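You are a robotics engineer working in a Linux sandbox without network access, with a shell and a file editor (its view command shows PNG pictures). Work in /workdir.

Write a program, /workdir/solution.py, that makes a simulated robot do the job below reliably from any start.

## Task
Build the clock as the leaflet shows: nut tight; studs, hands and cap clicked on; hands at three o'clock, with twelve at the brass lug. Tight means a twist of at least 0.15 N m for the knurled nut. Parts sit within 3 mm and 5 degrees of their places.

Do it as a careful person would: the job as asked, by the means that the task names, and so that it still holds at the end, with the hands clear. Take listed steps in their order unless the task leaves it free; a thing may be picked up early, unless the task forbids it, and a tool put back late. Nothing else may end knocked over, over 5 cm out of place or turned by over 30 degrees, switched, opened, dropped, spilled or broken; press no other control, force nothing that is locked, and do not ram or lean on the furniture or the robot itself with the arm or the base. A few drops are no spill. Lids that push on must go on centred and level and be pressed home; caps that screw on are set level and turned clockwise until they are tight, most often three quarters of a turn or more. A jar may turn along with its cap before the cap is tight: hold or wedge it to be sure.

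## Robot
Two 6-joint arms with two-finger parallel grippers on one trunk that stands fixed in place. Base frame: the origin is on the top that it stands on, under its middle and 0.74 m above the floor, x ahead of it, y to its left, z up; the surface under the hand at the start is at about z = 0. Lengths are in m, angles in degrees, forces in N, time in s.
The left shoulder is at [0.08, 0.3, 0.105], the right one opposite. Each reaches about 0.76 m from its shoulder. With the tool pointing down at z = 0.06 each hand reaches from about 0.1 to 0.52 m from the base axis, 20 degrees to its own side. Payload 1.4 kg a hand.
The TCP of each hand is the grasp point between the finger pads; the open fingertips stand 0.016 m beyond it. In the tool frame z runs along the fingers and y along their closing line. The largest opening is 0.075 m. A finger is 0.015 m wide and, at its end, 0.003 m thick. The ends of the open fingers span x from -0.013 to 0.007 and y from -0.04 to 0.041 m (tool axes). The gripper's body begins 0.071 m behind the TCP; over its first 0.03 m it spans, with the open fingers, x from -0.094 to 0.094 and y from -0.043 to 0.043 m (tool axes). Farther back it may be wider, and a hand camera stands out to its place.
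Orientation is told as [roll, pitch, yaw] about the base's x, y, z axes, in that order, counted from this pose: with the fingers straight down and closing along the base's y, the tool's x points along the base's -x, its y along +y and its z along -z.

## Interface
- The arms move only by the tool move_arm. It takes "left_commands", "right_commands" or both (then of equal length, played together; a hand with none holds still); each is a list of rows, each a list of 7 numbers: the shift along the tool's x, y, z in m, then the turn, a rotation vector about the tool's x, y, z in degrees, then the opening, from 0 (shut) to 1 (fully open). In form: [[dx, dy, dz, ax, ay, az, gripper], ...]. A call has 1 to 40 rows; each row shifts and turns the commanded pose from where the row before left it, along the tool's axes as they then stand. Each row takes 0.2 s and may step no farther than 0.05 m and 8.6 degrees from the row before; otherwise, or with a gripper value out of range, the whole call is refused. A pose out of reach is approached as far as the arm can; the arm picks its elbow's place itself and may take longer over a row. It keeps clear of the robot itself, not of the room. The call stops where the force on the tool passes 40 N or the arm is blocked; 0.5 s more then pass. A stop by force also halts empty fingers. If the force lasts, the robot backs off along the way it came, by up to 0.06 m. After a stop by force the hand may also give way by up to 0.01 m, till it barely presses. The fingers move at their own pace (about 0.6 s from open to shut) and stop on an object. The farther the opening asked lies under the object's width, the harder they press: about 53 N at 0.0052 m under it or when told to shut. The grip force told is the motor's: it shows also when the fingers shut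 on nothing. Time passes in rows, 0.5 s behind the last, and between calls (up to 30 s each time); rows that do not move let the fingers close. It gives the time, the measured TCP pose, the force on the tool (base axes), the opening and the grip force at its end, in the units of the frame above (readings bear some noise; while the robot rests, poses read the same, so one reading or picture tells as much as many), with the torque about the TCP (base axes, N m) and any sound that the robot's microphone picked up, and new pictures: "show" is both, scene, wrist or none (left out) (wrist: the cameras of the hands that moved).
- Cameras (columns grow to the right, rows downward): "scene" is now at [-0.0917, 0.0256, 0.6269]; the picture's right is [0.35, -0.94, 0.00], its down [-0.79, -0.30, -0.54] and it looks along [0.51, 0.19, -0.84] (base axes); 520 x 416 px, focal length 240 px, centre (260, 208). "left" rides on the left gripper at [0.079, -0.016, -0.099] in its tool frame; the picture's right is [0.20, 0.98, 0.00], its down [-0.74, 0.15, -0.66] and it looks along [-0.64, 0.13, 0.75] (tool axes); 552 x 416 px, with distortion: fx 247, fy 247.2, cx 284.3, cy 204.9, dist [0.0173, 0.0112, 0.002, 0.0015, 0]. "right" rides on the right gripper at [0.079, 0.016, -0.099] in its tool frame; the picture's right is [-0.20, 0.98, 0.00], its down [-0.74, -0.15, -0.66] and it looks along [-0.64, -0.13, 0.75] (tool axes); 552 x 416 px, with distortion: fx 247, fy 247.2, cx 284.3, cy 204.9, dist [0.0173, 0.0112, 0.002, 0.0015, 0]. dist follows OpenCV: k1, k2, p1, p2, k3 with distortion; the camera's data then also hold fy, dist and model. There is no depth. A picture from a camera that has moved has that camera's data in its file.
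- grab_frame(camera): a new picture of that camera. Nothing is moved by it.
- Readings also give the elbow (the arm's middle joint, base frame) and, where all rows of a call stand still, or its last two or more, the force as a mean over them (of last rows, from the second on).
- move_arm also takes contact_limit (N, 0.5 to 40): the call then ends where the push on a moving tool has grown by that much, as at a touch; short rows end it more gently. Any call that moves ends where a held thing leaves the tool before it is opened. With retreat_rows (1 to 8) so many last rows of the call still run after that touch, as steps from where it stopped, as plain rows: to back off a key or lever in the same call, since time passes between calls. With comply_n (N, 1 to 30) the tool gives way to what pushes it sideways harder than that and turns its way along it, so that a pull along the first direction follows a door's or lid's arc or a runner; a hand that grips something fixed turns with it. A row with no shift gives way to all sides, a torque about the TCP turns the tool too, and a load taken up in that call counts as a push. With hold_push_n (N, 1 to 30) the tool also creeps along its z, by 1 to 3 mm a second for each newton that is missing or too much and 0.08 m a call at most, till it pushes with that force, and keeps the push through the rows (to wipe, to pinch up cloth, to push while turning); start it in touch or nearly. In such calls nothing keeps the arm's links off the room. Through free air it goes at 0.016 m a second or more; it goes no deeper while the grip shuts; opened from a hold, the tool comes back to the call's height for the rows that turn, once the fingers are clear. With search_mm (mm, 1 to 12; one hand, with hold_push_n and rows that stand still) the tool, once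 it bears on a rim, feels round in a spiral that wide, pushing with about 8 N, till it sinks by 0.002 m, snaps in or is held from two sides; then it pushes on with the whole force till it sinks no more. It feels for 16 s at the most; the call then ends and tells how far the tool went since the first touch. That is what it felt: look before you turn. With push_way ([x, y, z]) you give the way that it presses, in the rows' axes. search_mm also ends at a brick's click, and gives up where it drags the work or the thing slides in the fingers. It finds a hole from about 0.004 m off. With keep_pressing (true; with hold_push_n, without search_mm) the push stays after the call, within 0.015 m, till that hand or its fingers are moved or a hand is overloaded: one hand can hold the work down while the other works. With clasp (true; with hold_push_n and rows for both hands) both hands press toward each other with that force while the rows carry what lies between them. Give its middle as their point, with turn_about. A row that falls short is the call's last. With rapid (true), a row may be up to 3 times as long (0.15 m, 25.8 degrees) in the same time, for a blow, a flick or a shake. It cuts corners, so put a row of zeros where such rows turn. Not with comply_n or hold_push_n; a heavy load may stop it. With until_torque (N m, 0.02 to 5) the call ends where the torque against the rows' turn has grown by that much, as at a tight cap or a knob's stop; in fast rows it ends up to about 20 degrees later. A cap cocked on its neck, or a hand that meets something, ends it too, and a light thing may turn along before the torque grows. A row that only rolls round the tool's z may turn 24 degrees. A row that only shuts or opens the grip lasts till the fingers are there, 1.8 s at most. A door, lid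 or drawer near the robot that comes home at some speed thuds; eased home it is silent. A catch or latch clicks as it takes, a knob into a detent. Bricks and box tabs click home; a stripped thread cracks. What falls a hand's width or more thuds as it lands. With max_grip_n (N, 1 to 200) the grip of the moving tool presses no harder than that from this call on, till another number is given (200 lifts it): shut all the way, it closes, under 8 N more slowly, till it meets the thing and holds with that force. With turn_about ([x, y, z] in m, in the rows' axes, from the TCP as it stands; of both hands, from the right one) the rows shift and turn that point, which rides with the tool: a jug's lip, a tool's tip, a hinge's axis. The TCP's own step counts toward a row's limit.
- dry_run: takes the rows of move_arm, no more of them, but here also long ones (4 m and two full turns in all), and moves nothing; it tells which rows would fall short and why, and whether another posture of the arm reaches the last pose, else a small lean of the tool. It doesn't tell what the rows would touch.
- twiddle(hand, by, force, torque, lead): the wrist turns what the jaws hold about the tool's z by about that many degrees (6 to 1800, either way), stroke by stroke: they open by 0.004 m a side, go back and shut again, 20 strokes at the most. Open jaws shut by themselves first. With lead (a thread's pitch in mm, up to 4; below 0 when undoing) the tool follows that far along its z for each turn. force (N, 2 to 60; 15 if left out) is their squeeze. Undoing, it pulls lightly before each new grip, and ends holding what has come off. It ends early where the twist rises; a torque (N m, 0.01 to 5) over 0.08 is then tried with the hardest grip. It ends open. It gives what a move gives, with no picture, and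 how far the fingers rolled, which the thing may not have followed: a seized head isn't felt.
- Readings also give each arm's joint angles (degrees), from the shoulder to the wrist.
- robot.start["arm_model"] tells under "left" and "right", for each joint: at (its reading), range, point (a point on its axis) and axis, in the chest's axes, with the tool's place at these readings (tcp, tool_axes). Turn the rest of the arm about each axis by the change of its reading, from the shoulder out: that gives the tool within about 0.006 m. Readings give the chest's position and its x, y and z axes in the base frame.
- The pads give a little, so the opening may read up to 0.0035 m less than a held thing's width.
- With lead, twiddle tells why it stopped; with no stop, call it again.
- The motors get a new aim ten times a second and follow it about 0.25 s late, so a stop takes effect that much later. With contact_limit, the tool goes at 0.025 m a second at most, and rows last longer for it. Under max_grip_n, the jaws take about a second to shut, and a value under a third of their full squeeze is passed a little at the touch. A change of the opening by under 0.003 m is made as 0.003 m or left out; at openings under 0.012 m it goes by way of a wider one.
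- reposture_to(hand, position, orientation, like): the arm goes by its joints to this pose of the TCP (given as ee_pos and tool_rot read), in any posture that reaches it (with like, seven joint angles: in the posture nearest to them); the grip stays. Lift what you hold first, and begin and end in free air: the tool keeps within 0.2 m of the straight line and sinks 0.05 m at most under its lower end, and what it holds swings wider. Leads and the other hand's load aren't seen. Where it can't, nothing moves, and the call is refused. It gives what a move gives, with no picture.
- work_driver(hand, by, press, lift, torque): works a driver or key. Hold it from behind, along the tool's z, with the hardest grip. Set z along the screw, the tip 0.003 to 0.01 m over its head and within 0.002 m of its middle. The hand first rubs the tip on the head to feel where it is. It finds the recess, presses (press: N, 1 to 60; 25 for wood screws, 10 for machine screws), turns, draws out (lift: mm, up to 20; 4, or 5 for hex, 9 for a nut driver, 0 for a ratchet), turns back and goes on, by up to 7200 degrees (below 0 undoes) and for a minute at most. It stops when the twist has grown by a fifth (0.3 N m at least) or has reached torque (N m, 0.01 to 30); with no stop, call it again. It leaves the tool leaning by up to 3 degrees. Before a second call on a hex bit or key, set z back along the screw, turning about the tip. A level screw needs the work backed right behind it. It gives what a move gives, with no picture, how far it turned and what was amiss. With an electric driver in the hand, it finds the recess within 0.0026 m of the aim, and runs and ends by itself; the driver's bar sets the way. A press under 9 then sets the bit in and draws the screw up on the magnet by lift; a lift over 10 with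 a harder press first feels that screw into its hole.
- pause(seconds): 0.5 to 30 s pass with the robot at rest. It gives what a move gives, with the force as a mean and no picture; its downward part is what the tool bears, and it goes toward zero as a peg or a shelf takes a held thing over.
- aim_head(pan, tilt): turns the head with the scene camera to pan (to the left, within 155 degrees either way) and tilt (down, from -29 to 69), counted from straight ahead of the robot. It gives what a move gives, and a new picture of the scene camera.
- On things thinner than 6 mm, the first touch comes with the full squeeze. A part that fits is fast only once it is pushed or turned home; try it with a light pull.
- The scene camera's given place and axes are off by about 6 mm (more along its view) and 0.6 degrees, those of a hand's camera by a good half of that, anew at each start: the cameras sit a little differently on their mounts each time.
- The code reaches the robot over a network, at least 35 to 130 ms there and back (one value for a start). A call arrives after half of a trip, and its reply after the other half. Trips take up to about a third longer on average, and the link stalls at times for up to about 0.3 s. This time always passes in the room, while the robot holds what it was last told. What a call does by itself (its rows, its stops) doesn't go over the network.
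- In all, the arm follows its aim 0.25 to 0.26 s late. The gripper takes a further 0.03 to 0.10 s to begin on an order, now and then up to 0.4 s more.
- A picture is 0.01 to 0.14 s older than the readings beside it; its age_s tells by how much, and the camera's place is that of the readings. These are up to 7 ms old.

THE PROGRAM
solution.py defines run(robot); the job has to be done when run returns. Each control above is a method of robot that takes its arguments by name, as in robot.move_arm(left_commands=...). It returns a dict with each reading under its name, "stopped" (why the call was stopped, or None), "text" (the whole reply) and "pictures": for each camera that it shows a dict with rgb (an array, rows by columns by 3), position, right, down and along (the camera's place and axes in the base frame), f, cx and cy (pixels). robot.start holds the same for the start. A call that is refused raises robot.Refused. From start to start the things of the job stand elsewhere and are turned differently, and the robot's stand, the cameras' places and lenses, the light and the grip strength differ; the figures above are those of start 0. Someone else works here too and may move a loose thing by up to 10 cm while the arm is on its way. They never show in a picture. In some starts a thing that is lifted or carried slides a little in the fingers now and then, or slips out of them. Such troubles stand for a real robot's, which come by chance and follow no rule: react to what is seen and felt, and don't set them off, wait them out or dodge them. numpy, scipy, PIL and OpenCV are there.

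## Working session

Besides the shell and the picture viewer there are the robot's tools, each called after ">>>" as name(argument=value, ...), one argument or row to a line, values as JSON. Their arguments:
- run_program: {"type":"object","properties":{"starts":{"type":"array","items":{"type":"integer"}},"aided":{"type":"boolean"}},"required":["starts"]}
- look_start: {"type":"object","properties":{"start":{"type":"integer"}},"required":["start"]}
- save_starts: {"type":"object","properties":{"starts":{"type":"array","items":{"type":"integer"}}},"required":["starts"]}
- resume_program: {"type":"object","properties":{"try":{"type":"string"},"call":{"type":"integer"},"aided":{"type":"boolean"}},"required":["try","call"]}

Start 0 reads:
time_s: 0.0
left_ee_pos: [0.3971, 0.2967, 0.1109]
left_tool_rot: [-0.3, 1.3, 0.0]
left_force: [-0.2, 0.2, -0.7]
left_ft_torque: [-0.04, 0.01, -0.02]
left_opening: 0.0749
left_finger_force: 0.0
left_joint angles: [0.4, 25.7, 0.0, 76.4, 79.2, 89.7, 0.3]
left_elbow: [0.195, 0.2991, 0.3432]
right_ee_pos: [0.398, -0.2975, 0.119]
right_tool_rot: [0.3, 1.6, 0.8]
right_force: [0.2, -0.6, 0.4]
right_ft_torque: [-0.02, 0.0, -0.06]
right_opening: 0.0749
right_finger_force: 0.1
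right_joint angles: [0.4, 26.4, 0.0, 73.7, 81.6, 89.7, -0.5]
right_elbow: [0.1971, -0.2991, 0.3418]
chest position: [-0.0001, -0.0002, 0.1049]
chest axes: [[1.0, 0.0, 0.0], [0.0, 1.0, 0.0], [0.0, 0.0, 1.0]]
head pan, tilt: [20.6, 57.3]
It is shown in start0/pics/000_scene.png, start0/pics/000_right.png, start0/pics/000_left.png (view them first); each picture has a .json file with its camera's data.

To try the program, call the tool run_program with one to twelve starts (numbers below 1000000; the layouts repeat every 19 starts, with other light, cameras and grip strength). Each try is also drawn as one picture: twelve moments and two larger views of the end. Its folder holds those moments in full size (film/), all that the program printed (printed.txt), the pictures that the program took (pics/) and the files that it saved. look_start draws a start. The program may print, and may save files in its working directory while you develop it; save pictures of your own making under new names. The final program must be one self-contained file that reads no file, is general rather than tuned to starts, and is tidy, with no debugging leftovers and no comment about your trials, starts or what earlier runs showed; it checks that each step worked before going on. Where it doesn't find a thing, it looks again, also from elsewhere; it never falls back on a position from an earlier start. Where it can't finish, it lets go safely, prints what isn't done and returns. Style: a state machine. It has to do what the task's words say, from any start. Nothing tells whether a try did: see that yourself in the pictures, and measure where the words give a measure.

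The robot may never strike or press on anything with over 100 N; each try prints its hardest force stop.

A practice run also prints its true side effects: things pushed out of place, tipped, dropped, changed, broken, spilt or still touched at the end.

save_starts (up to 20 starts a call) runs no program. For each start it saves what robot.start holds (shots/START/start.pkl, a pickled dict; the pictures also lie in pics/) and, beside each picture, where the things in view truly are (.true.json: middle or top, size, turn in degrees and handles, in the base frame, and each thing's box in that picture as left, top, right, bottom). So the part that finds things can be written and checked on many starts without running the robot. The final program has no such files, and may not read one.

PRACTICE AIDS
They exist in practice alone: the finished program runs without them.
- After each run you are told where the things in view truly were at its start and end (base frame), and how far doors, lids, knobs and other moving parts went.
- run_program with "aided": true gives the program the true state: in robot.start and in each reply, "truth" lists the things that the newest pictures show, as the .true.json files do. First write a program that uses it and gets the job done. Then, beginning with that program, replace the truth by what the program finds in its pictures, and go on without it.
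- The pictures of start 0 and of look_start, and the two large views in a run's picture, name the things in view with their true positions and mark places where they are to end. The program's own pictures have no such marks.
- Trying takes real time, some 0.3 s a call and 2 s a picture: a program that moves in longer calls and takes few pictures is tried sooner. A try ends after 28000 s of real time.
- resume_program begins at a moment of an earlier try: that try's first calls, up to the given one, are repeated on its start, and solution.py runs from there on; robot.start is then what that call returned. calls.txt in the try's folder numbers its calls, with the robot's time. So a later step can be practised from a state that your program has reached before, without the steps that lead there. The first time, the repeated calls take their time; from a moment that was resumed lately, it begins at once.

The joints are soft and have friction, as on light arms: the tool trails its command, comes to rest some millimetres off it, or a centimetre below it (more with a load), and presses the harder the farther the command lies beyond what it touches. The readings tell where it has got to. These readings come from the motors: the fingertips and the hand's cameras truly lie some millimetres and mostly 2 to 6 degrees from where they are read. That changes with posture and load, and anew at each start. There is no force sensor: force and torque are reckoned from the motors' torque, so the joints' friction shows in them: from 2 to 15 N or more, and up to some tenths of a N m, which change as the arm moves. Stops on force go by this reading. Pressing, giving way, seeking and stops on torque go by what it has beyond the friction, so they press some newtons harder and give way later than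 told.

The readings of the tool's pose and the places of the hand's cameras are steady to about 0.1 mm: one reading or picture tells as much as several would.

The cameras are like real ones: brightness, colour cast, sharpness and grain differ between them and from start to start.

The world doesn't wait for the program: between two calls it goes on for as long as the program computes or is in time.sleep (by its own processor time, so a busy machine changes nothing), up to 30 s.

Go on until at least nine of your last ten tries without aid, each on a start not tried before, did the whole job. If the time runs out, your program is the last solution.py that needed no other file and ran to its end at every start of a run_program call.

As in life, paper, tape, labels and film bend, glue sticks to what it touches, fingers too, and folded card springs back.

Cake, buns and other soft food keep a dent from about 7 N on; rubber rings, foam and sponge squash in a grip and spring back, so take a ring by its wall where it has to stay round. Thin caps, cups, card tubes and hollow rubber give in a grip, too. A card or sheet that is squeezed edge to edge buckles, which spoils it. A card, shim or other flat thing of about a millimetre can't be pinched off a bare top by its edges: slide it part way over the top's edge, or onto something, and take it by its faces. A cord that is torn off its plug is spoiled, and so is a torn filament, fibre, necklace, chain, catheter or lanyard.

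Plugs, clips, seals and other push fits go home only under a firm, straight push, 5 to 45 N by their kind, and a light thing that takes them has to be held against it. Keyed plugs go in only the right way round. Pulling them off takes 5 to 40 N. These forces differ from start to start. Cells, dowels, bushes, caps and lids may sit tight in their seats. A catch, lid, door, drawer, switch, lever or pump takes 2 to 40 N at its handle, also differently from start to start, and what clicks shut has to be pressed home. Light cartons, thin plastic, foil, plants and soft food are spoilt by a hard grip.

```bash
cd /workdir; ls -laR . | head -50; cat start0/pics/*.json; nproc; free -g; python3 -c "import cv2, scipy, numpy; print(cv2.__version__, scipy.__version__, numpy.__version__)"; pip list 2>/dev/null
```

```text
.:
total 16
drwxr-xr-x  4 agent agent 4096 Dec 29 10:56 .
drwxr-xr-x 22 root  root  4096 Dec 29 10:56 ..
drwxr-xr-x  2 agent agent 4096 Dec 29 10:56 pics
drwxr-xr-x  3 agent agent 4096 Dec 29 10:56 start0

./pics:
total 8
drwxr-xr-x 2 agent agent 4096 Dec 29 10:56 .
drwxr-xr-x 4 agent agent 4096 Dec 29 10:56 ..

./start0:
total 12
drwxr-xr-x 3 agent agent 4096 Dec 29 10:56 .
drwxr-xr-x 4 agent agent 4096 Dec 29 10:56 ..
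drwxr-xr-x 2 agent agent 4096 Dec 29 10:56 pics

./start0/pics:
total 844
drwxr-xr-x 2 agent agent   4096 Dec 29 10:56 .
drwxr-xr-x 3 agent agent   4096 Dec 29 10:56 ..
-rw-r--r-- 1 agent agent    272 Jan  1  1970 000_left.json
-rw-r--r-- 1 agent agent 294816 Jan  1  1970 000_left.png
-rw-r--r-- 1 agent agent    275 Jan  1  1970 000_right.json
-rw-r--r-- 1 agent agent 221331 Jan  1  1970 000_right.png
-rw-r--r-- 1 agent agent    197 Jan  1  1970 000_scene.json
-rw-r--r-- 1 agent agent 320403 Jan  1  1970 000_scene.png
{"position": [0.3196, 0.2808, 0.2118], "right": [-0.2018, 0.9795, 0.0002], "down": [0.7541, 0.1552, 0.6382], "along": [0.625, 0.129, -0.7699], "f": 247.0, "cx": 284.3, "cy": 204.9, "fy": 247.2, "dist": [0.0173, 0.0112, 0.002, 0.0015, 0], "model": "radial", "age_s": 0.105}{"position": [0.3205, -0.282, 0.2212], "right": [0.1887, 0.9821, -0.0018], "down": [0.7594, -0.1447, 0.6343], "along": [0.6227, -0.121, -0.7731], "f": 247.0, "cx": 284.3, "cy": 204.9, "fy": 247.2, "dist": [0.0173, 0.0112, 0.002, 0.0015, 0], "model": "radial", "age_s": 0.102}{"position": [-0.0917, 0.0256, 0.6269], "right": [0.3519, -0.936, 0.0], "down": [-0.7874, -0.296, -0.5408], "along": [0.5062, 0.1903, -0.8412], "f": 239.5, "cx": 260.0, "cy": 208.0, "age_s": 0.103}2
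               total        used        free      shared  buff/cache   available
Mem:               3           0           3           0           0           3
Swap:              0           0           0
4.12.0 1.16.1 2.3.5
```

View /workdir/start0/pics/000_scene.png

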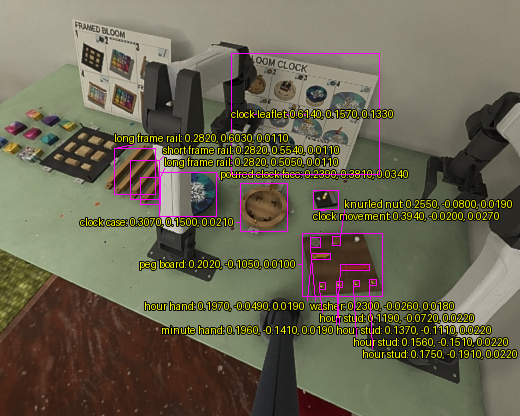

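View /workdir/start0/pics/000_left.png

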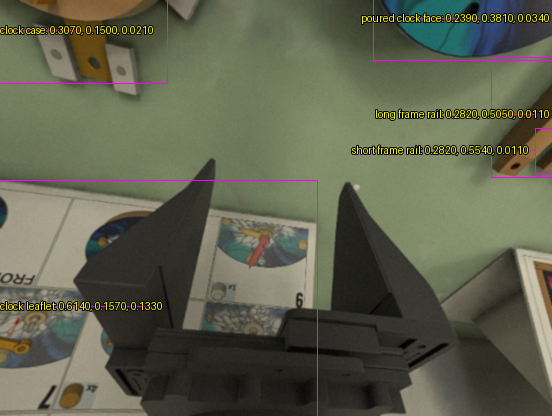

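View /workdir/start0/pics/000_right.png

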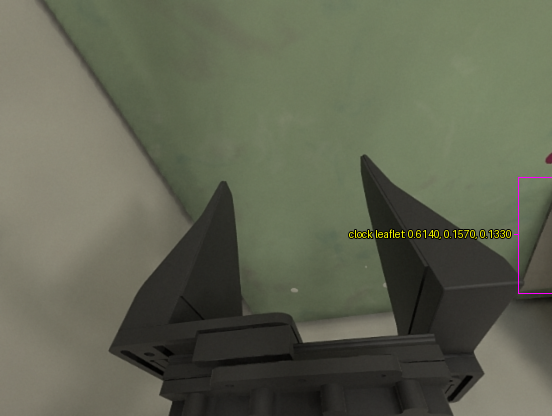

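>>> save_starts(
  starts=[0,1,2,3,4,5,6,7,8,9,10,11,12,13,14,15,16,17,18],
)

```text
shots/0: start.pkl, pics/000_scene.true.json, pics/000_right.true.json, pics/000_left.true.json
shots/1: start.pkl, pics/000_scene.true.json, pics/000_right.true.json, pics/000_left.true.json
shots/2: start.pkl, pics/000_scene.true.json, pics/000_right.true.json, pics/000_left.true.json
shots/3: start.pkl, pics/000_scene.true.json, pics/000_right.true.json, pics/000_left.true.json
shots/4: start.pkl, pics/000_scene.true.json, pics/000_right.true.json, pics/000_left.true.json
shots/5: start.pkl, pics/000_scene.true.json, pics/000_right.true.json, pics/000_left.true.json
shots/6: start.pkl, pics/000_scene.true.json, pics/000_right.true.json, pics/000_left.true.json
shots/7: start.pkl, pics/000_scene.true.json, pics/000_right.true.json, pics/000_left.true.json
shots/8: start.pkl, pics/000_scene.true.json, pics/000_right.true.json, pics/000_left.true.json
shots/9: start.pkl, pics/000_scene.true.json, pics/000_right.true.json, pics/000_left.true.json
shots/10: start.pkl, pics/000_scene.true.json, pics/000_right.true.json, pics/000_left.true.json
shots/11: start.pkl, pics/000_scene.true.json, pics/000_right.true.json, pics/000_left.true.json
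shots/12: start.pkl, pics/000_scene.true.json, pics/000_right.true.json, pics/000_left.true.json
shots/13: start.pkl, pics/000_scene.true.json, pics/000_right.true.json, pics/000_left.true.json
shots/14: start.pkl, pics/000_scene.true.json, pics/000_right.true.json, pics/000_left.true.json
shots/15: start.pkl, pics/000_scene.true.json, pics/000_right.true.json, pics/000_left.true.json
shots/16: start.pkl, pics/000_scene.true.json, pics/000_right.true.json, pics/000_left.true.json
shots/17: start.pkl, pics/000_scene.true.json, pics/000_right.true.json, pics/000_left.true.json
shots/18: start.pkl, pics/000_scene.true.json, pics/000_right.true.json, pics/000_left.true.json
```

```bash
cd /workdir; ls shots/0/pics; python3 -c "
import json
d=json.load(open('shots/0/pics/000_scene.true.json'))
print(type(d))
for t in (d if isinstance(d,list) else d.items()): print(t)
import pickle
s=pickle.load(open('shots/0/start.pkl','rb'))
for k,v in s.items():
    if k=='pictures':
        for c,p in v.items(): print(c,{a:(b.shape if a=='rgb' else b) for a,b in p.items()})
    else: print(k,v)
"
```

```text
000_left.json
000_left.png
000_left.true.json
000_right.json
000_right.png
000_right.true.json
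000_scene.json
000_scene.png
000_scene.true.json
<class 'dict'>
('time_s', 0.0)
('things', [{'name': 'clock movement', 'centre': [0.394, -0.02, 0.027], 'size': [0.056, 0.064, 0.053], 'yaw': 31.0, 'tilt': 0, 'foot_top_z': [0.0, 0.053], 'box': [313, 190, 338, 209]}, {'name': 'poured clock face', 'centre': [0.239, 0.381, 0.034], 'size': [0.17, 0.17, 0.008], 'yaw': -89.0, 'tilt': 0, 'foot_top_z': [0.03, 0.038], 'box': [159, 172, 216, 216]}, {'name': 'washer', 'centre': [0.23, -0.026, 0.018], 'size': [0.028, 0.028, 0.003], 'yaw': -65.0, 'tilt': 0, 'foot_top_z': [0.016, 0.019], 'box': [310, 237, 320, 247]}, {'name': 'knurled nut', 'centre': [0.255, -0.08, 0.019], 'size': [0.024, 0.024, 0.006], 'yaw': -65.0, 'tilt': 0, 'foot_top_z': [0.016, 0.022], 'box': [332, 236, 340, 245]}, {'name': 'hour stud', 'centre': [0.119, -0.072, 0.022], 'size': [0.014, 0.014, 0.011], 'yaw': -65.0, 'tilt': 0, 'foot_top_z': [0.016, 0.027], 'box': [319, 282, 325, 289]}, {'name': 'hour stud', 'centre': [0.137, -0.111, 0.022], 'size': [0.014, 0.014, 0.011], 'yaw': -65.0, 'tilt': 0, 'foot_top_z': [0.016, 0.027], 'box': [336, 281, 342, 287]}, {'name': 'hour stud', 'centre': [0.156, -0.151, 0.022], 'size': [0.014, 0.014, 0.011], 'yaw': -65.0, 'tilt': 0, 'foot_top_z': [0.016, 0.027], 'box': [353, 280, 359, 286]}, {'name': 'hour stud', 'centre': [0.175, -0.191, 0.022], 'size': [0.014, 0.014, 0.011], 'yaw': -65.0, 'tilt': 0, 'foot_top_z': [0.016, 0.027], 'box': [369, 279, 376, 285]}, {'name': 'hour hand', 'centre': [0.197, -0.049, 0.019], 'size': [0.05, 0.016, 0.006], 'yaw': -65.0, 'tilt': 0, 'foot_top_z': [0.016, 0.022], 'box': [311, 253, 330, 259]}, {'name': 'minute hand', 'centre': [0.196, -0.141, 0.019], 'size': [0.016, 0.076, 0.006], 'yaw': 25.0, 'tilt': 0, 'foot_top_z': [0.016, 0.022], 'box': [340, 264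, 369, 270]}, {'name': 'clock case', 'centre': [0.307, 0.15, 0.021], 'size': [0.144, 0.184, 0.041], 'yaw': -90.0, 'tilt': 0, 'foot_top_z': [0.0, 0.041], 'box': [240, 183, 287, 231]}, {'name': 'clock leaflet', 'centre': [0.614, 0.157, 0.133], 'size': [0.42, 0.193, 0.265], 'yaw': -88.0, 'tilt': 0, 'foot_top_z': [0.0, 0.265], 'box': [231, 53, 379, 174]}, {'name': 'long frame rail', 'centre': [0.282, 0.505, 0.011], 'size': [0.228, 0.018, 0.022], 'yaw': 0.0, 'tilt': 0, 'foot_top_z': [0.0, 0.022], 'box': [140, 177, 160, 204]}, {'name': 'peg board', 'centre': [0.202, -0.105, 0.01], 'size': [0.18, 0.163, 0.02], 'yaw': -65.0, 'tilt': 0, 'foot_top_z': [0.0, 0.02], 'box': [302, 233, 382, 296]}, {'name': 'short frame rail', 'centre': [0.282, 0.554, 0.011], 'size': [0.214, 0.018, 0.022], 'yaw': 0.0, 'tilt': 0, 'foot_top_z': [0.0, 0.022], 'box': [130, 160, 159, 199]}, {'name': 'long frame rail', 'centre': [0.282, 0.603, 0.011], 'size': [0.228, 0.018, 0.022], 'yaw': 0.0, 'tilt': 0, 'foot_top_z': [0.0, 0.022], 'box': [114, 148, 155, 194]}])
stopped None
text time_s: 0.0
left_ee_pos: [0.3971, 0.2967, 0.1109]
left_tool_rot: [-0.3, 1.3, 0.0]
left_force: [-0.2, 0.2, -0.7]
left_ft_torque: [-0.04, 0.01, -0.02]
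left_opening: 0.0749
left_finger_force: 0.0
left_joint angles: [0.4, 25.7, 0.0, 76.4, 79.2, 89.7, 0.3]
left_elbow: [0.195, 0.2991, 0.3432]
right_ee_pos: [0.398, -0.2975, 0.119]
right_tool_rot: [0.3, 1.6, 0.8]
right_force: [0.2, -0.6, 0.4]
right_ft_torque: [-0.02, 0.0, -0.06]
right_opening: 0.0749
right_finger_force: 0.1
right_joint angles: [0.4, 26.4, 0.0, 73.7, 81.6, 89.7, -0.5]
right_elbow: [0.1971, -0.2991, 0.3418]
chest position: [-0.0001, -0.0002, 0.1049]
chest axes: [[1.0, 0.0, 0.0], [0.0, 1.0, 0.0], [0.0, 0.0, 1.0]]
head pan, tilt: [20.6, 57.3]
time_s 0.0
left_ee_pos [0.3971, 0.2967, 0.1109]
left_tool_rot [-0.3, 1.3, 0.0]
left_force [-0.2, 0.2, -0.7]
left_ft_torque [-0.04, 0.01, -0.02]
left_opening 0.0749
left_finger_force 0.0
left_joint angles [0.4, 25.7, 0.0, 76.4, 79.2, 89.7, 0.3]
left_elbow [0.195, 0.2991, 0.3432]
right_ee_pos [0.398, -0.2975, 0.119]
right_tool_rot [0.3, 1.6, 0.8]
right_force [0.2, -0.6, 0.4]
right_ft_torque [-0.02, 0.0, -0.06]
right_opening 0.0749
right_finger_force 0.1
right_joint angles [0.4, 26.4, 0.0, 73.7, 81.6, 89.7, -0.5]
right_elbow [0.1971, -0.2991, 0.3418]
chest position [-0.0001, -0.0002, 0.1049]
chest axes [[1.0, 0.0, 0.0], [0.0, 1.0, 0.0], [0.0, 0.0, 1.0]]
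head pan, tilt [20.6, 57.3]
scene {'position': array([-0.0917,  0.0256,  0.6269]), 'right': array([ 0.3519, -0.936 ,  0.    ]), 'down': array([-0.7874, -0.296 , -0.5408]), 'along': array([ 0.5062,  0.1903, -0.8412]), 'f': 239.5, 'cx': 260.0, 'cy': 208.0, 'age_s': 0.103, 'rgb': (416, 520, 3)}
right {'position': array([ 0.3205, -0.282 ,  0.2212]), 'right': array([ 0.1887,  0.9821, -0.0018]), 'down': array([ 0.7594, -0.1447,  0.6343]), 'along': array([ 0.6227, -0.121 , -0.7731]), 'f': 247.0, 'cx': 284.3, 'cy': 204.9, 'fy': 247.2, 'dist': array([0.0173, 0.0112, 0.002 , 0.0015, 0.    ]), 'model': 'radial', 'age_s': 0.102, 'rgb': (416, 552, 3)}
left {'position': array([0.3196, 0.2808, 0.2118]), 'right': array([-2.018e-01,  9.795e-01,  2.000e-04]), 'down': array([0.7541, 0.1552, 0.6382]), 'along': array([ 0.625 ,  0.129 , -0.7699]), 'f': 247.0, 'cx': 284.3, 'cy': 204.9, 'fy': 247.2, 'dist': array([0.0173, 0.0112, 0.002 , 0.0015, 0.    ]), 'model': 'radial', 'age_s': 0.105, 'rgb': (416, 552, 3)}
arm_model {'left': {'at': [0.38, 25.71, 0.0, 76.44, 79.17, 89.74, 0.33], 'range': [[-148.0, 173.0], [-88.0, 118.0], [0.0, 0.0], [2.0, 175.0], [-88.0, 88.0], [2.0, 178.0], [-118.0, 118.0]], 'point': [[0.06, 0.3, -0.0409], [0.08, 0.2998, 0.0], [0.08, 0.2998, 0.0], [0.1945, 0.2991, 0.2379], [0.4467, 0.2974, 0.245], [0.4845, 0.2972, 0.1701], [0.4441, 0.2973, 0.1357]], 'axis': [[0.0, 0.0, -1.0], [0.0067, 1.0, 0.0], [0.0, 0.0, 0.0], [0.0067, 1.0, 0.0], [0.0067, 1.0, 0.0], [0.9997, -0.0067, -0.0232], [0.0232, 0.0044, 0.9997]], 'slides': [False, False, False, False, False, False, False], 'tcp': [0.3971, 0.2967, 0.0058], 'tool_axes': [[-0.9997, 0.0009, 0.0232], [0.0008, 1.0, -0.0044], [-0.0232, -0.0044, -0.9997]]}, 'right': {'at': [0.38, 26.36, 0.0, 73.68, 81.59, 89.74, -0.47], 'range': [[-148.0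, 173.0], [-88.0, 118.0], [0.0, 0.0], [2.0, 175.0], [-88.0, 88.0], [2.0, 178.0], [-118.0, 118.0]], 'point': [[0.06, -0.3, -0.0409], [0.08, -0.2998, 0.0], [0.08, -0.2998, 0.0], [0.1972, -0.2991, 0.2366], [0.4489, -0.2974, 0.253], [0.4863, -0.2972, 0.1779], [0.4458, -0.2973, 0.1437]], 'axis': [[0.0, 0.0, 1.0], [-0.0066, 1.0, 0.0], [0.0, 0.0, 0.0], [-0.0066, 1.0, 0.0], [-0.0066, 1.0, 0.0], [-0.9996, -0.0066, 0.0284], [-0.0284, 0.0043, -0.9996]], 'slides': [False, False, False, False, False, False, False], 'tcp': [0.3981, -0.2974, 0.014], 'tool_axes': [[-0.9995, -0.0147, 0.0283], [-0.0146, 0.9999, 0.0047], [-0.0284, 0.0043, -0.9996]]}}
```

```bash
cd /workdir; python3 -c "
import cv2,numpy as np
ims=[cv2.imread(f'shots/{i}/pics/000_scene.png') for i in range(19)]
print([i.shape for i in ims])
cv2.imwrite('pics/a.png',cv2.resize(ims[0],None,fx=3,fy=3,interpolation=cv2.INTER_CUBIC))
cv2.imwrite('pics/b.png',np.vstack([np.hstack(ims[i*3+1:i*3+4]) for i in range(3)]))
cv2.imwrite('pics/c.png',np.vstack([np.hstack(ims[i*3+10:i*3+13]) for i in range(3)]))
"
```

```text
[(416, 520, 3), (416, 520, 3), (416, 520, 3), (416, 520, 3), (416, 520, 3), (416, 520, 3), (416, 520, 3), (416, 520, 3), (416, 520, 3), (416, 520, 3), (416, 520, 3), (416, 520, 3), (416, 520, 3), (416, 520, 3), (416, 520, 3), (416, 520, 3), (416, 520, 3), (416, 520, 3), (416, 520, 3)]
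```

View /workdir/pics/a.png

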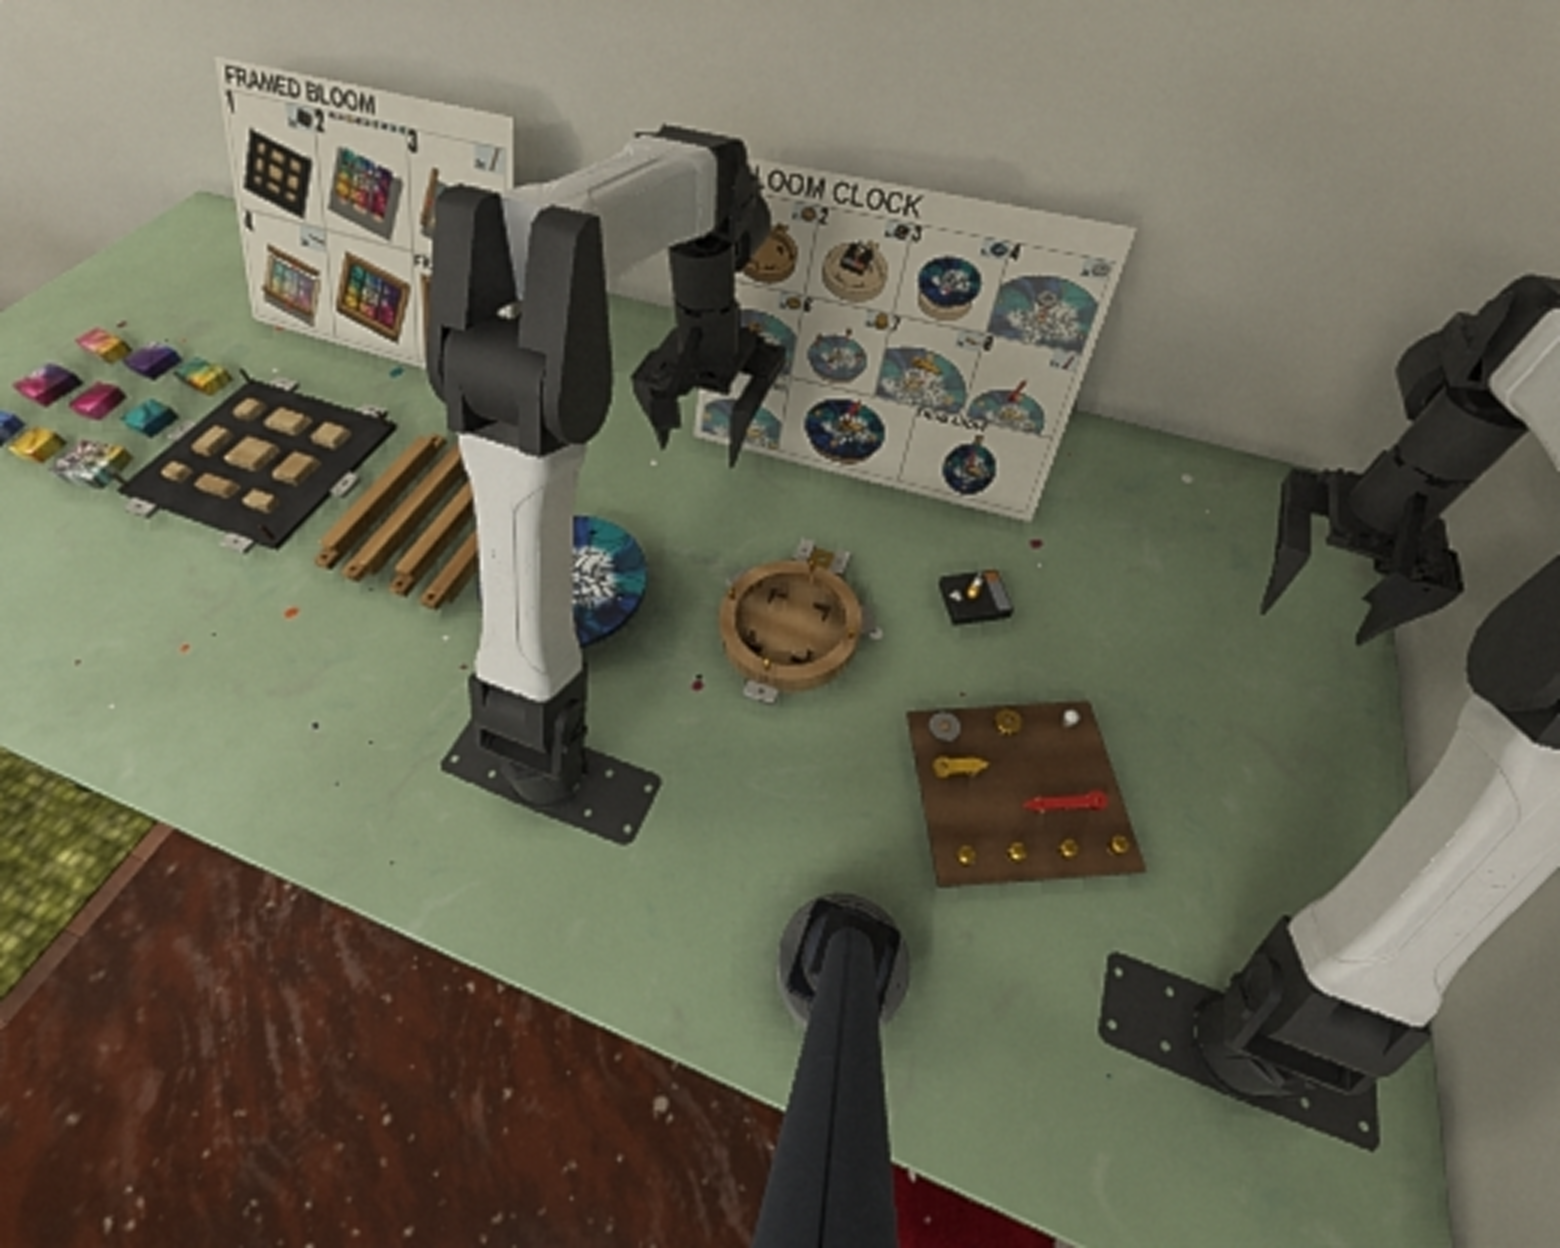

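View /workdir/pics/b.png

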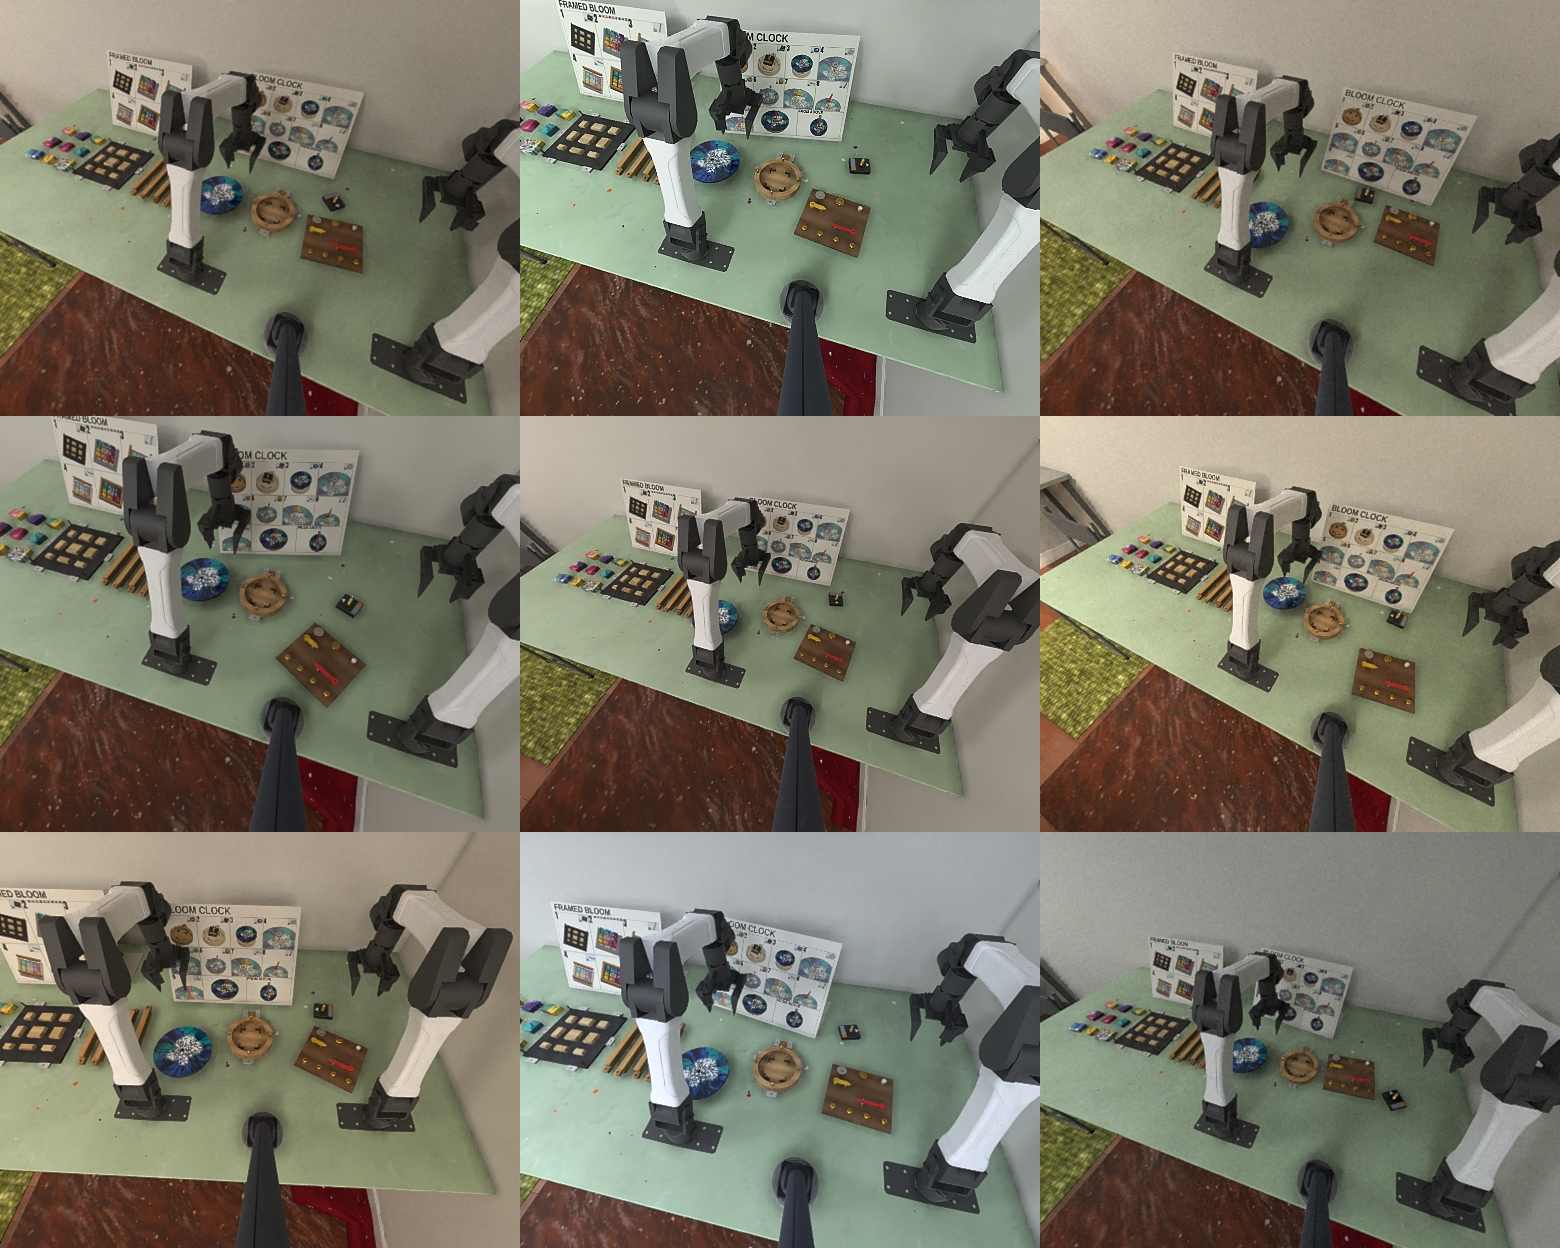

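View /workdir/pics/c.png

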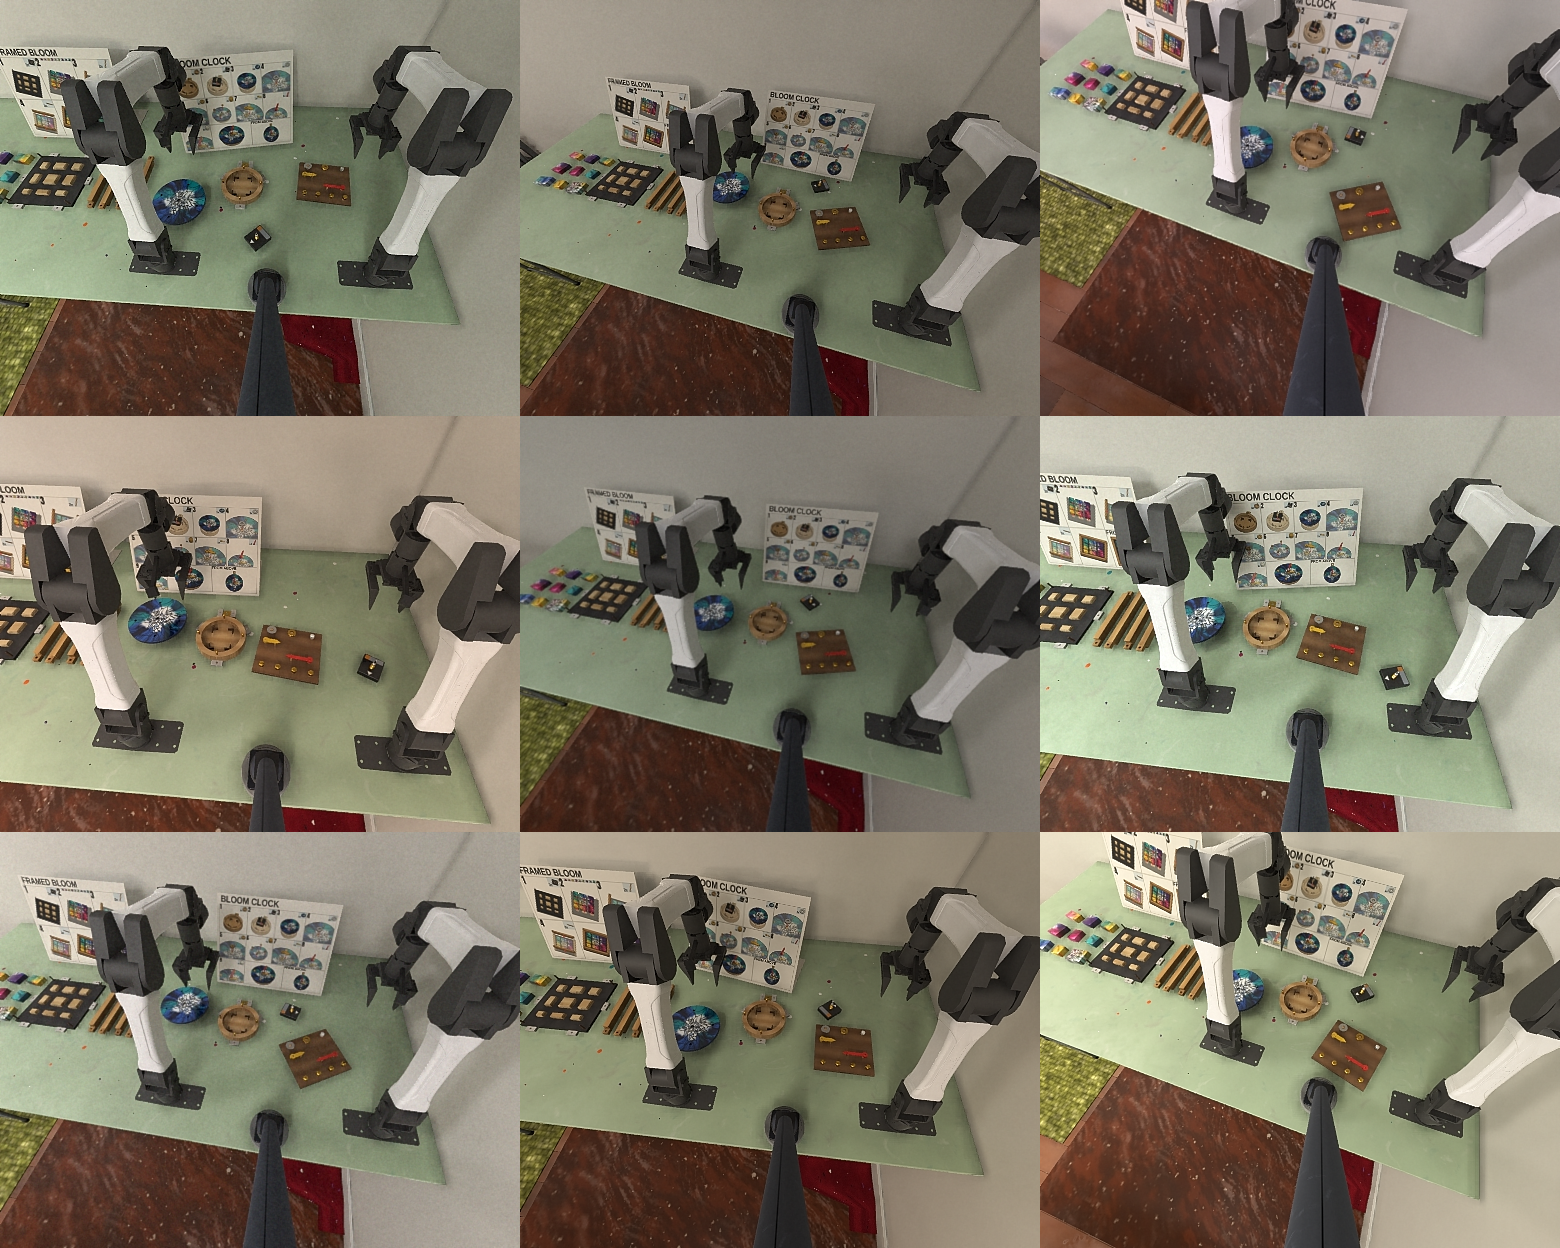

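```bash
cd /workdir; python3 -c "
import json,pickle
for i in range(19):
    d={}
    for c in ['scene','left','right']:
        for t in json.load(open(f'shots/{i}/pics/000_{c}.true.json'))['things']:
            d.setdefault(t['name'],t)
    s=pickle.load(open(f'shots/{i}/start.pkl','rb'))
    print(i,' | '.join(f\"{n.split()[-1]} {d[n]['centre']} {d[n]['yaw']}\" for n in ['clock case','clock movement','poured clock face','peg board','clock leaflet'] if n in d), s['pictures']['scene']['f'],s['pictures']['left']['f'], s['head pan, tilt'])
    if i==0: names=set()
    names|=set(d)
print(names)
"; python3 -c "
import json
for i in range(19):
    for c in ['scene','left','right']:
        for t in json.load(open(f'/workdir/shots/{i}/pics/000_{c}.true.json'))['things']:
            if 'cap' in t['name'] or len(t)!=7: print(i,c,t)
" | head -20
```

```text
0 case [0.307, 0.15, 0.021] -90.0 | movement [0.394, -0.02, 0.027] 31.0 | face [0.239, 0.381, 0.034] -89.0 | board [0.202, -0.105, 0.01] -65.0 | leaflet [0.614, 0.157, 0.133] -88.0 239.5 247.0 [20.6, 57.3]
1 case [0.357, 0.15, 0.021] -90.0 | movement [0.462, -0.032, 0.027] 131.0 | face [0.325, 0.348, 0.034] -82.0 | board [0.307, -0.06, 0.01] -83.0 | leaflet [0.676, 0.197, 0.133] -91.0 223.6 247.0 [21.7, 53.3]
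2 case [0.357, 0.15, 0.021] -90.0 | movement [0.462, -0.09, 0.027] -168.0 | face [0.338, 0.364, 0.034] -79.0 | board [0.245, -0.04, 0.01] -97.0 | leaflet [0.621, 0.205, 0.133] -81.0 238.6 247.0 [15.3, 59.8]
3 case [0.357, 0.1, 0.021] -90.0 | movement [0.494, 0.043, 0.027] -174.0 | face [0.22, 0.31, 0.034] -79.0 | board [0.401, -0.124, 0.01] -92.0 | leaflet [0.649, 0.026, 0.133] -91.0 227.6 247.0 [24.6, 52.6]
4 case [0.357, 0.15, 0.021] -90.0 | movement [0.384, -0.111, 0.027] -22.0 | face [0.326, 0.346, 0.034] -90.0 | board [0.18, -0.062, 0.01] -119.0 | leaflet [0.623, 0.175, 0.133] -74.0 246.6 247.0 [17.6, 60.3]
5 case [0.357, 0.15, 0.021] -90.0 | movement [0.492, -0.046, 0.027] 103.0 | face [0.242, 0.386, 0.034] -89.0 | board [0.244, -0.045, 0.01] -100.0 | leaflet [0.659, 0.202, 0.133] -88.0 193.8 247.0 [16.8, 56.5]
6 case [0.357, 0.15, 0.021] -90.0 | movement [0.467, -0.094, 0.027] -7.0 | face [0.386, 0.338, 0.034] -80.0 | board [0.224, -0.102, 0.01] -82.0 | leaflet [0.617, 0.073, 0.133] -90.0 205.5 247.0 [26.4, 55.1]
7 case [0.307, 0.05, 0.021] -90.0 | movement [0.408, -0.195, 0.027] -5.0 | face [0.22, 0.245, 0.034] -78.0 | board [0.235, -0.205, 0.01] -117.0 | leaflet [0.529, 0.122, 0.133] -90.0 227.0 247.0 [2.1, 59.0]
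8 case [0.307, 0.1, 0.021] -90.0 | movement [0.478, -0.108, 0.027] -165.0 | face [0.219, 0.314, 0.034] -91.0 | board [0.252, -0.142, 0.01] -96.0 | leaflet [0.569, 0.187, 0.133] -102.0 242.9 247.0 [11.0, 51.8]
9 case [0.357, 0.15, 0.021] -90.0 | movement [0.305, -0.196, 0.027] -59.0 | face [0.317, 0.363, 0.034] -100.0 | board [0.363, -0.04, 0.01] -86.0 | leaflet [0.651, 0.251, 0.133] -98.0 199.0 247.0 [16.1, 47.7]
10 case [0.357, 0.1, 0.021] -90.0 | movement [0.148, 0.034, 0.027] 43.0 | face [0.25, 0.294, 0.034] -105.0 | board [0.368, -0.184, 0.01] -95.0 | leaflet [0.615, 0.147, 0.133] -79.0 214.3 247.0 [3.8, 60.7]
11 case [0.357, 0.15, 0.021] -90.0 | movement [0.5, 0.004, 0.027] 25.0 | face [0.387, 0.367, 0.034] -99.0 | board [0.318, -0.085, 0.01] -71.0 | leaflet [0.67, 0.08, 0.133] -93.0 197.3 247.0 [13.5, 53.9]
12 case [0.357, 0.15, 0.021] -90.0 | movement [0.444, 0.02, 0.027] 175.0 | face [0.256, 0.348, 0.034] -70.0 | board [0.18, -0.078, 0.01] -58.0 | leaflet [0.628, 0.201, 0.133] -86.0 212.1 247.0 [19.9, 68.3]
13 case [0.357, 0.15, 0.021] -90.0 | movement [0.272, -0.272, 0.027] 63.0 | face [0.375, 0.345, 0.034] -79.0 | board [0.306, -0.048, 0.01] -98.0 | leaflet [0.615, 0.265, 0.133] -89.0 255.4 247.0 [4.1, 51.9]
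14 case [0.357, 0.15, 0.021] -90.0 | movement [0.476, 0.007, 0.027] 138.0 | face [0.328, 0.367, 0.034] -105.0 | board [0.268, -0.068, 0.01] -74.0 | leaflet [0.666, 0.025, 0.133] -88.0 199.3 247.0 [11.6, 55.3]
15 case [0.307, 0.15, 0.021] -90.0 | movement [0.163, -0.226, 0.027] 16.0 | face [0.283, 0.364, 0.034] -103.0 | board [0.26, -0.056, 0.01] -102.0 | leaflet [0.563, 0.092, 0.133] -81.0 232.7 247.0 [5.4, 56.6]
16 case [0.357, 0.15, 0.021] -90.0 | movement [0.417, -0.027, 0.027] 163.0 | face [0.372, 0.354, 0.034] -61.0 | board [0.247, -0.117, 0.01] -60.0 | leaflet [0.62, 0.068, 0.133] -92.0 209.9 247.0 [9.0, 59.2]
17 case [0.357, 0.1, 0.021] -90.0 | movement [0.405, -0.12, 0.027] -138.0 | face [0.265, 0.317, 0.034] -78.0 | board [0.258, -0.163, 0.01] -91.0 | leaflet [0.608, 0.203, 0.133] -102.0 225.3 247.0 [6.3, 59.9]
18 case [0.307, 0.15, 0.021] -90.0 | movement [0.394, -0.043, 0.027] 42.0 | face [0.246, 0.358, 0.034] -64.0 | board [0.162, -0.054, 0.01] -105.0 | leaflet [0.582, 0.173, 0.133] -94.0 209.9 247.0 [19.1, 66.1]
{'hour hand', 'centre cap', 'washer', 'drying puck', 'short frame rail', 'hour stud', 'minute hand', 'knurled nut', 'clock case', 'peg board', 'long frame rail', 'poured clock face', 'clock leaflet', 'clock movement'}
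0 left {'name': 'clock movement', 'centre': [0.394, -0.02, 0.027], 'size': [0.056, 0.064, 0.053], 'yaw': 31.0, 'tilt': 0, 'foot_top_z': [0.0, 0.053]}
0 left {'name': 'washer', 'centre': [0.23, -0.026, 0.018], 'size': [0.028, 0.028, 0.003], 'yaw': -65.0, 'tilt': 0, 'foot_top_z': [0.016, 0.019]}
0 left {'name': 'knurled nut', 'centre': [0.255, -0.08, 0.019], 'size': [0.024, 0.024, 0.006], 'yaw': -65.0, 'tilt': 0, 'foot_top_z': [0.016, 0.022]}
0 left {'name': 'hour stud', 'centre': [0.119, -0.072, 0.022], 'size': [0.014, 0.014, 0.011], 'yaw': -65.0, 'tilt': 0, 'foot_top_z': [0.016, 0.027]}
0 left {'name': 'hour stud', 'centre': [0.137, -0.111, 0.022], 'size': [0.014, 0.014, 0.011], 'yaw': -65.0, 'tilt': 0, 'foot_top_z': [0.016, 0.027]}
0 left {'name': 'hour stud', 'centre': [0.156, -0.151, 0.022], 'size': [0.014, 0.014, 0.011], 'yaw': -65.0, 'tilt': 0, 'foot_top_z': [0.016, 0.027]}
0 left {'name': 'hour stud', 'centre': [0.175, -0.191, 0.022], 'size': [0.014, 0.014, 0.011], 'yaw': -65.0, 'tilt': 0, 'foot_top_z': [0.016, 0.027]}
0 left {'name': 'hour hand', 'centre': [0.197, -0.049, 0.019], 'size': [0.05, 0.016, 0.006], 'yaw': -65.0, 'tilt': 0, 'foot_top_z': [0.016, 0.022]}
0 left {'name': 'minute hand', 'centre': [0.196, -0.141, 0.019], 'size': [0.016, 0.076, 0.006], 'yaw': 25.0, 'tilt': 0, 'foot_top_z': [0.016, 0.022]}
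0 left {'name': 'peg board', 'centre': [0.202, -0.105, 0.01], 'size': [0.18, 0.163, 0.02], 'yaw': -65.0, 'tilt': 0, 'foot_top_z': [0.0, 0.02]}
0 left {'name': 'long frame rail', 'centre': [0.282, 0.603, 0.011], 'size': [0.228, 0.018, 0.022], 'yaw': 0.0, 'tilt': 0, 'foot_top_z': [0.0, 0.022]}
0 right {'name': 'clock movement', 'centre': [0.394, -0.02, 0.027], 'size': [0.056, 0.064, 0.053], 'yaw': 31.0, 'tilt': 0, 'foot_top_z': [0.0, 0.053]}
0 right {'name': 'poured clock face', 'centre': [0.239, 0.381, 0.034], 'size': [0.17, 0.17, 0.008], 'yaw': -89.0, 'tilt': 0, 'foot_top_z': [0.03, 0.038]}
0 right {'name': 'washer', 'centre': [0.23, -0.026, 0.018], 'size': [0.028, 0.028, 0.003], 'yaw': -65.0, 'tilt': 0, 'foot_top_z': [0.016, 0.019]}
0 right {'name': 'knurled nut', 'centre': [0.255, -0.08, 0.019], 'size': [0.024, 0.024, 0.006], 'yaw': -65.0, 'tilt': 0, 'foot_top_z': [0.016, 0.022]}
0 right {'name': 'hour stud', 'centre': [0.119, -0.072, 0.022], 'size': [0.014, 0.014, 0.011], 'yaw': -65.0, 'tilt': 0, 'foot_top_z': [0.016, 0.027]}
0 right {'name': 'hour stud', 'centre': [0.137, -0.111, 0.022], 'size': [0.014, 0.014, 0.011], 'yaw': -65.0, 'tilt': 0, 'foot_top_z': [0.016, 0.027]}
0 right {'name': 'hour stud', 'centre': [0.156, -0.151, 0.022], 'size': [0.014, 0.014, 0.011], 'yaw': -65.0, 'tilt': 0, 'foot_top_z': [0.016, 0.027]}
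0 right {'name': 'hour stud', 'centre': [0.175, -0.191, 0.022], 'size': [0.014, 0.014, 0.011], 'yaw': -65.0, 'tilt': 0, 'foot_top_z': [0.016, 0.027]}
0 right {'name': 'hour hand', 'centre': [0.197, -0.049, 0.019], 'size': [0.05, 0.016, 0.006], 'yaw': -65.0, 'tilt': 0, 'foot_top_z': [0.016, 0.022]}Traceback (most recent call last):
  File "<string>", line 6, in <module>
    if 'cap' in t['name'] or len(t)!=7: print(i,c,t)
                                        ~~~~~^^^^^^^
BrokenPipeError: [Errno 32] Broken pipe
```

>>> look_start(
  start=7,
)

```text
time_s: 0.0
left_ee_pos: [0.397, 0.297, 0.1137]
left_tool_rot: [-0.3, 1.5, -0.1]
left_force: [-0.8, -1.0, -0.4]
left_ft_torque: [0.03, -0.01, -0.01]
left_opening: 0.075
left_finger_force: 0.1
left_joint angles: [0.3, 25.8, 0.0, 75.7, 80.0, 89.7, 0.3]
left_elbow: [0.195, 0.2989, 0.3429]
right_ee_pos: [0.3974, -0.2976, 0.1213]
right_tool_rot: [0.1, 1.7, -0.1]
right_force: [-0.8, 0.2, -0.6]
right_ft_torque: [0.01, 0.01, 0.03]
right_opening: 0.075
right_finger_force: 0.0
right_joint angles: [0.3, 26.3, 0.0, 73.3, 82.1, 89.9, 0.4]
right_elbow: [0.197, -0.2991, 0.3418]
chest position: [-0.0001, -0.0001, 0.1051]
chest axes: [[1.0, 0.0, 0.0], [0.0, 1.0, 0.0], [0.0, 0.0, 1.0]]
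head pan, tilt: [2.1, 59.0]
pictures: runs/002_start7/pics/000_scene.png, runs/002_start7/pics/000_right.png, runs/002_start7/pics/000_left.png
```

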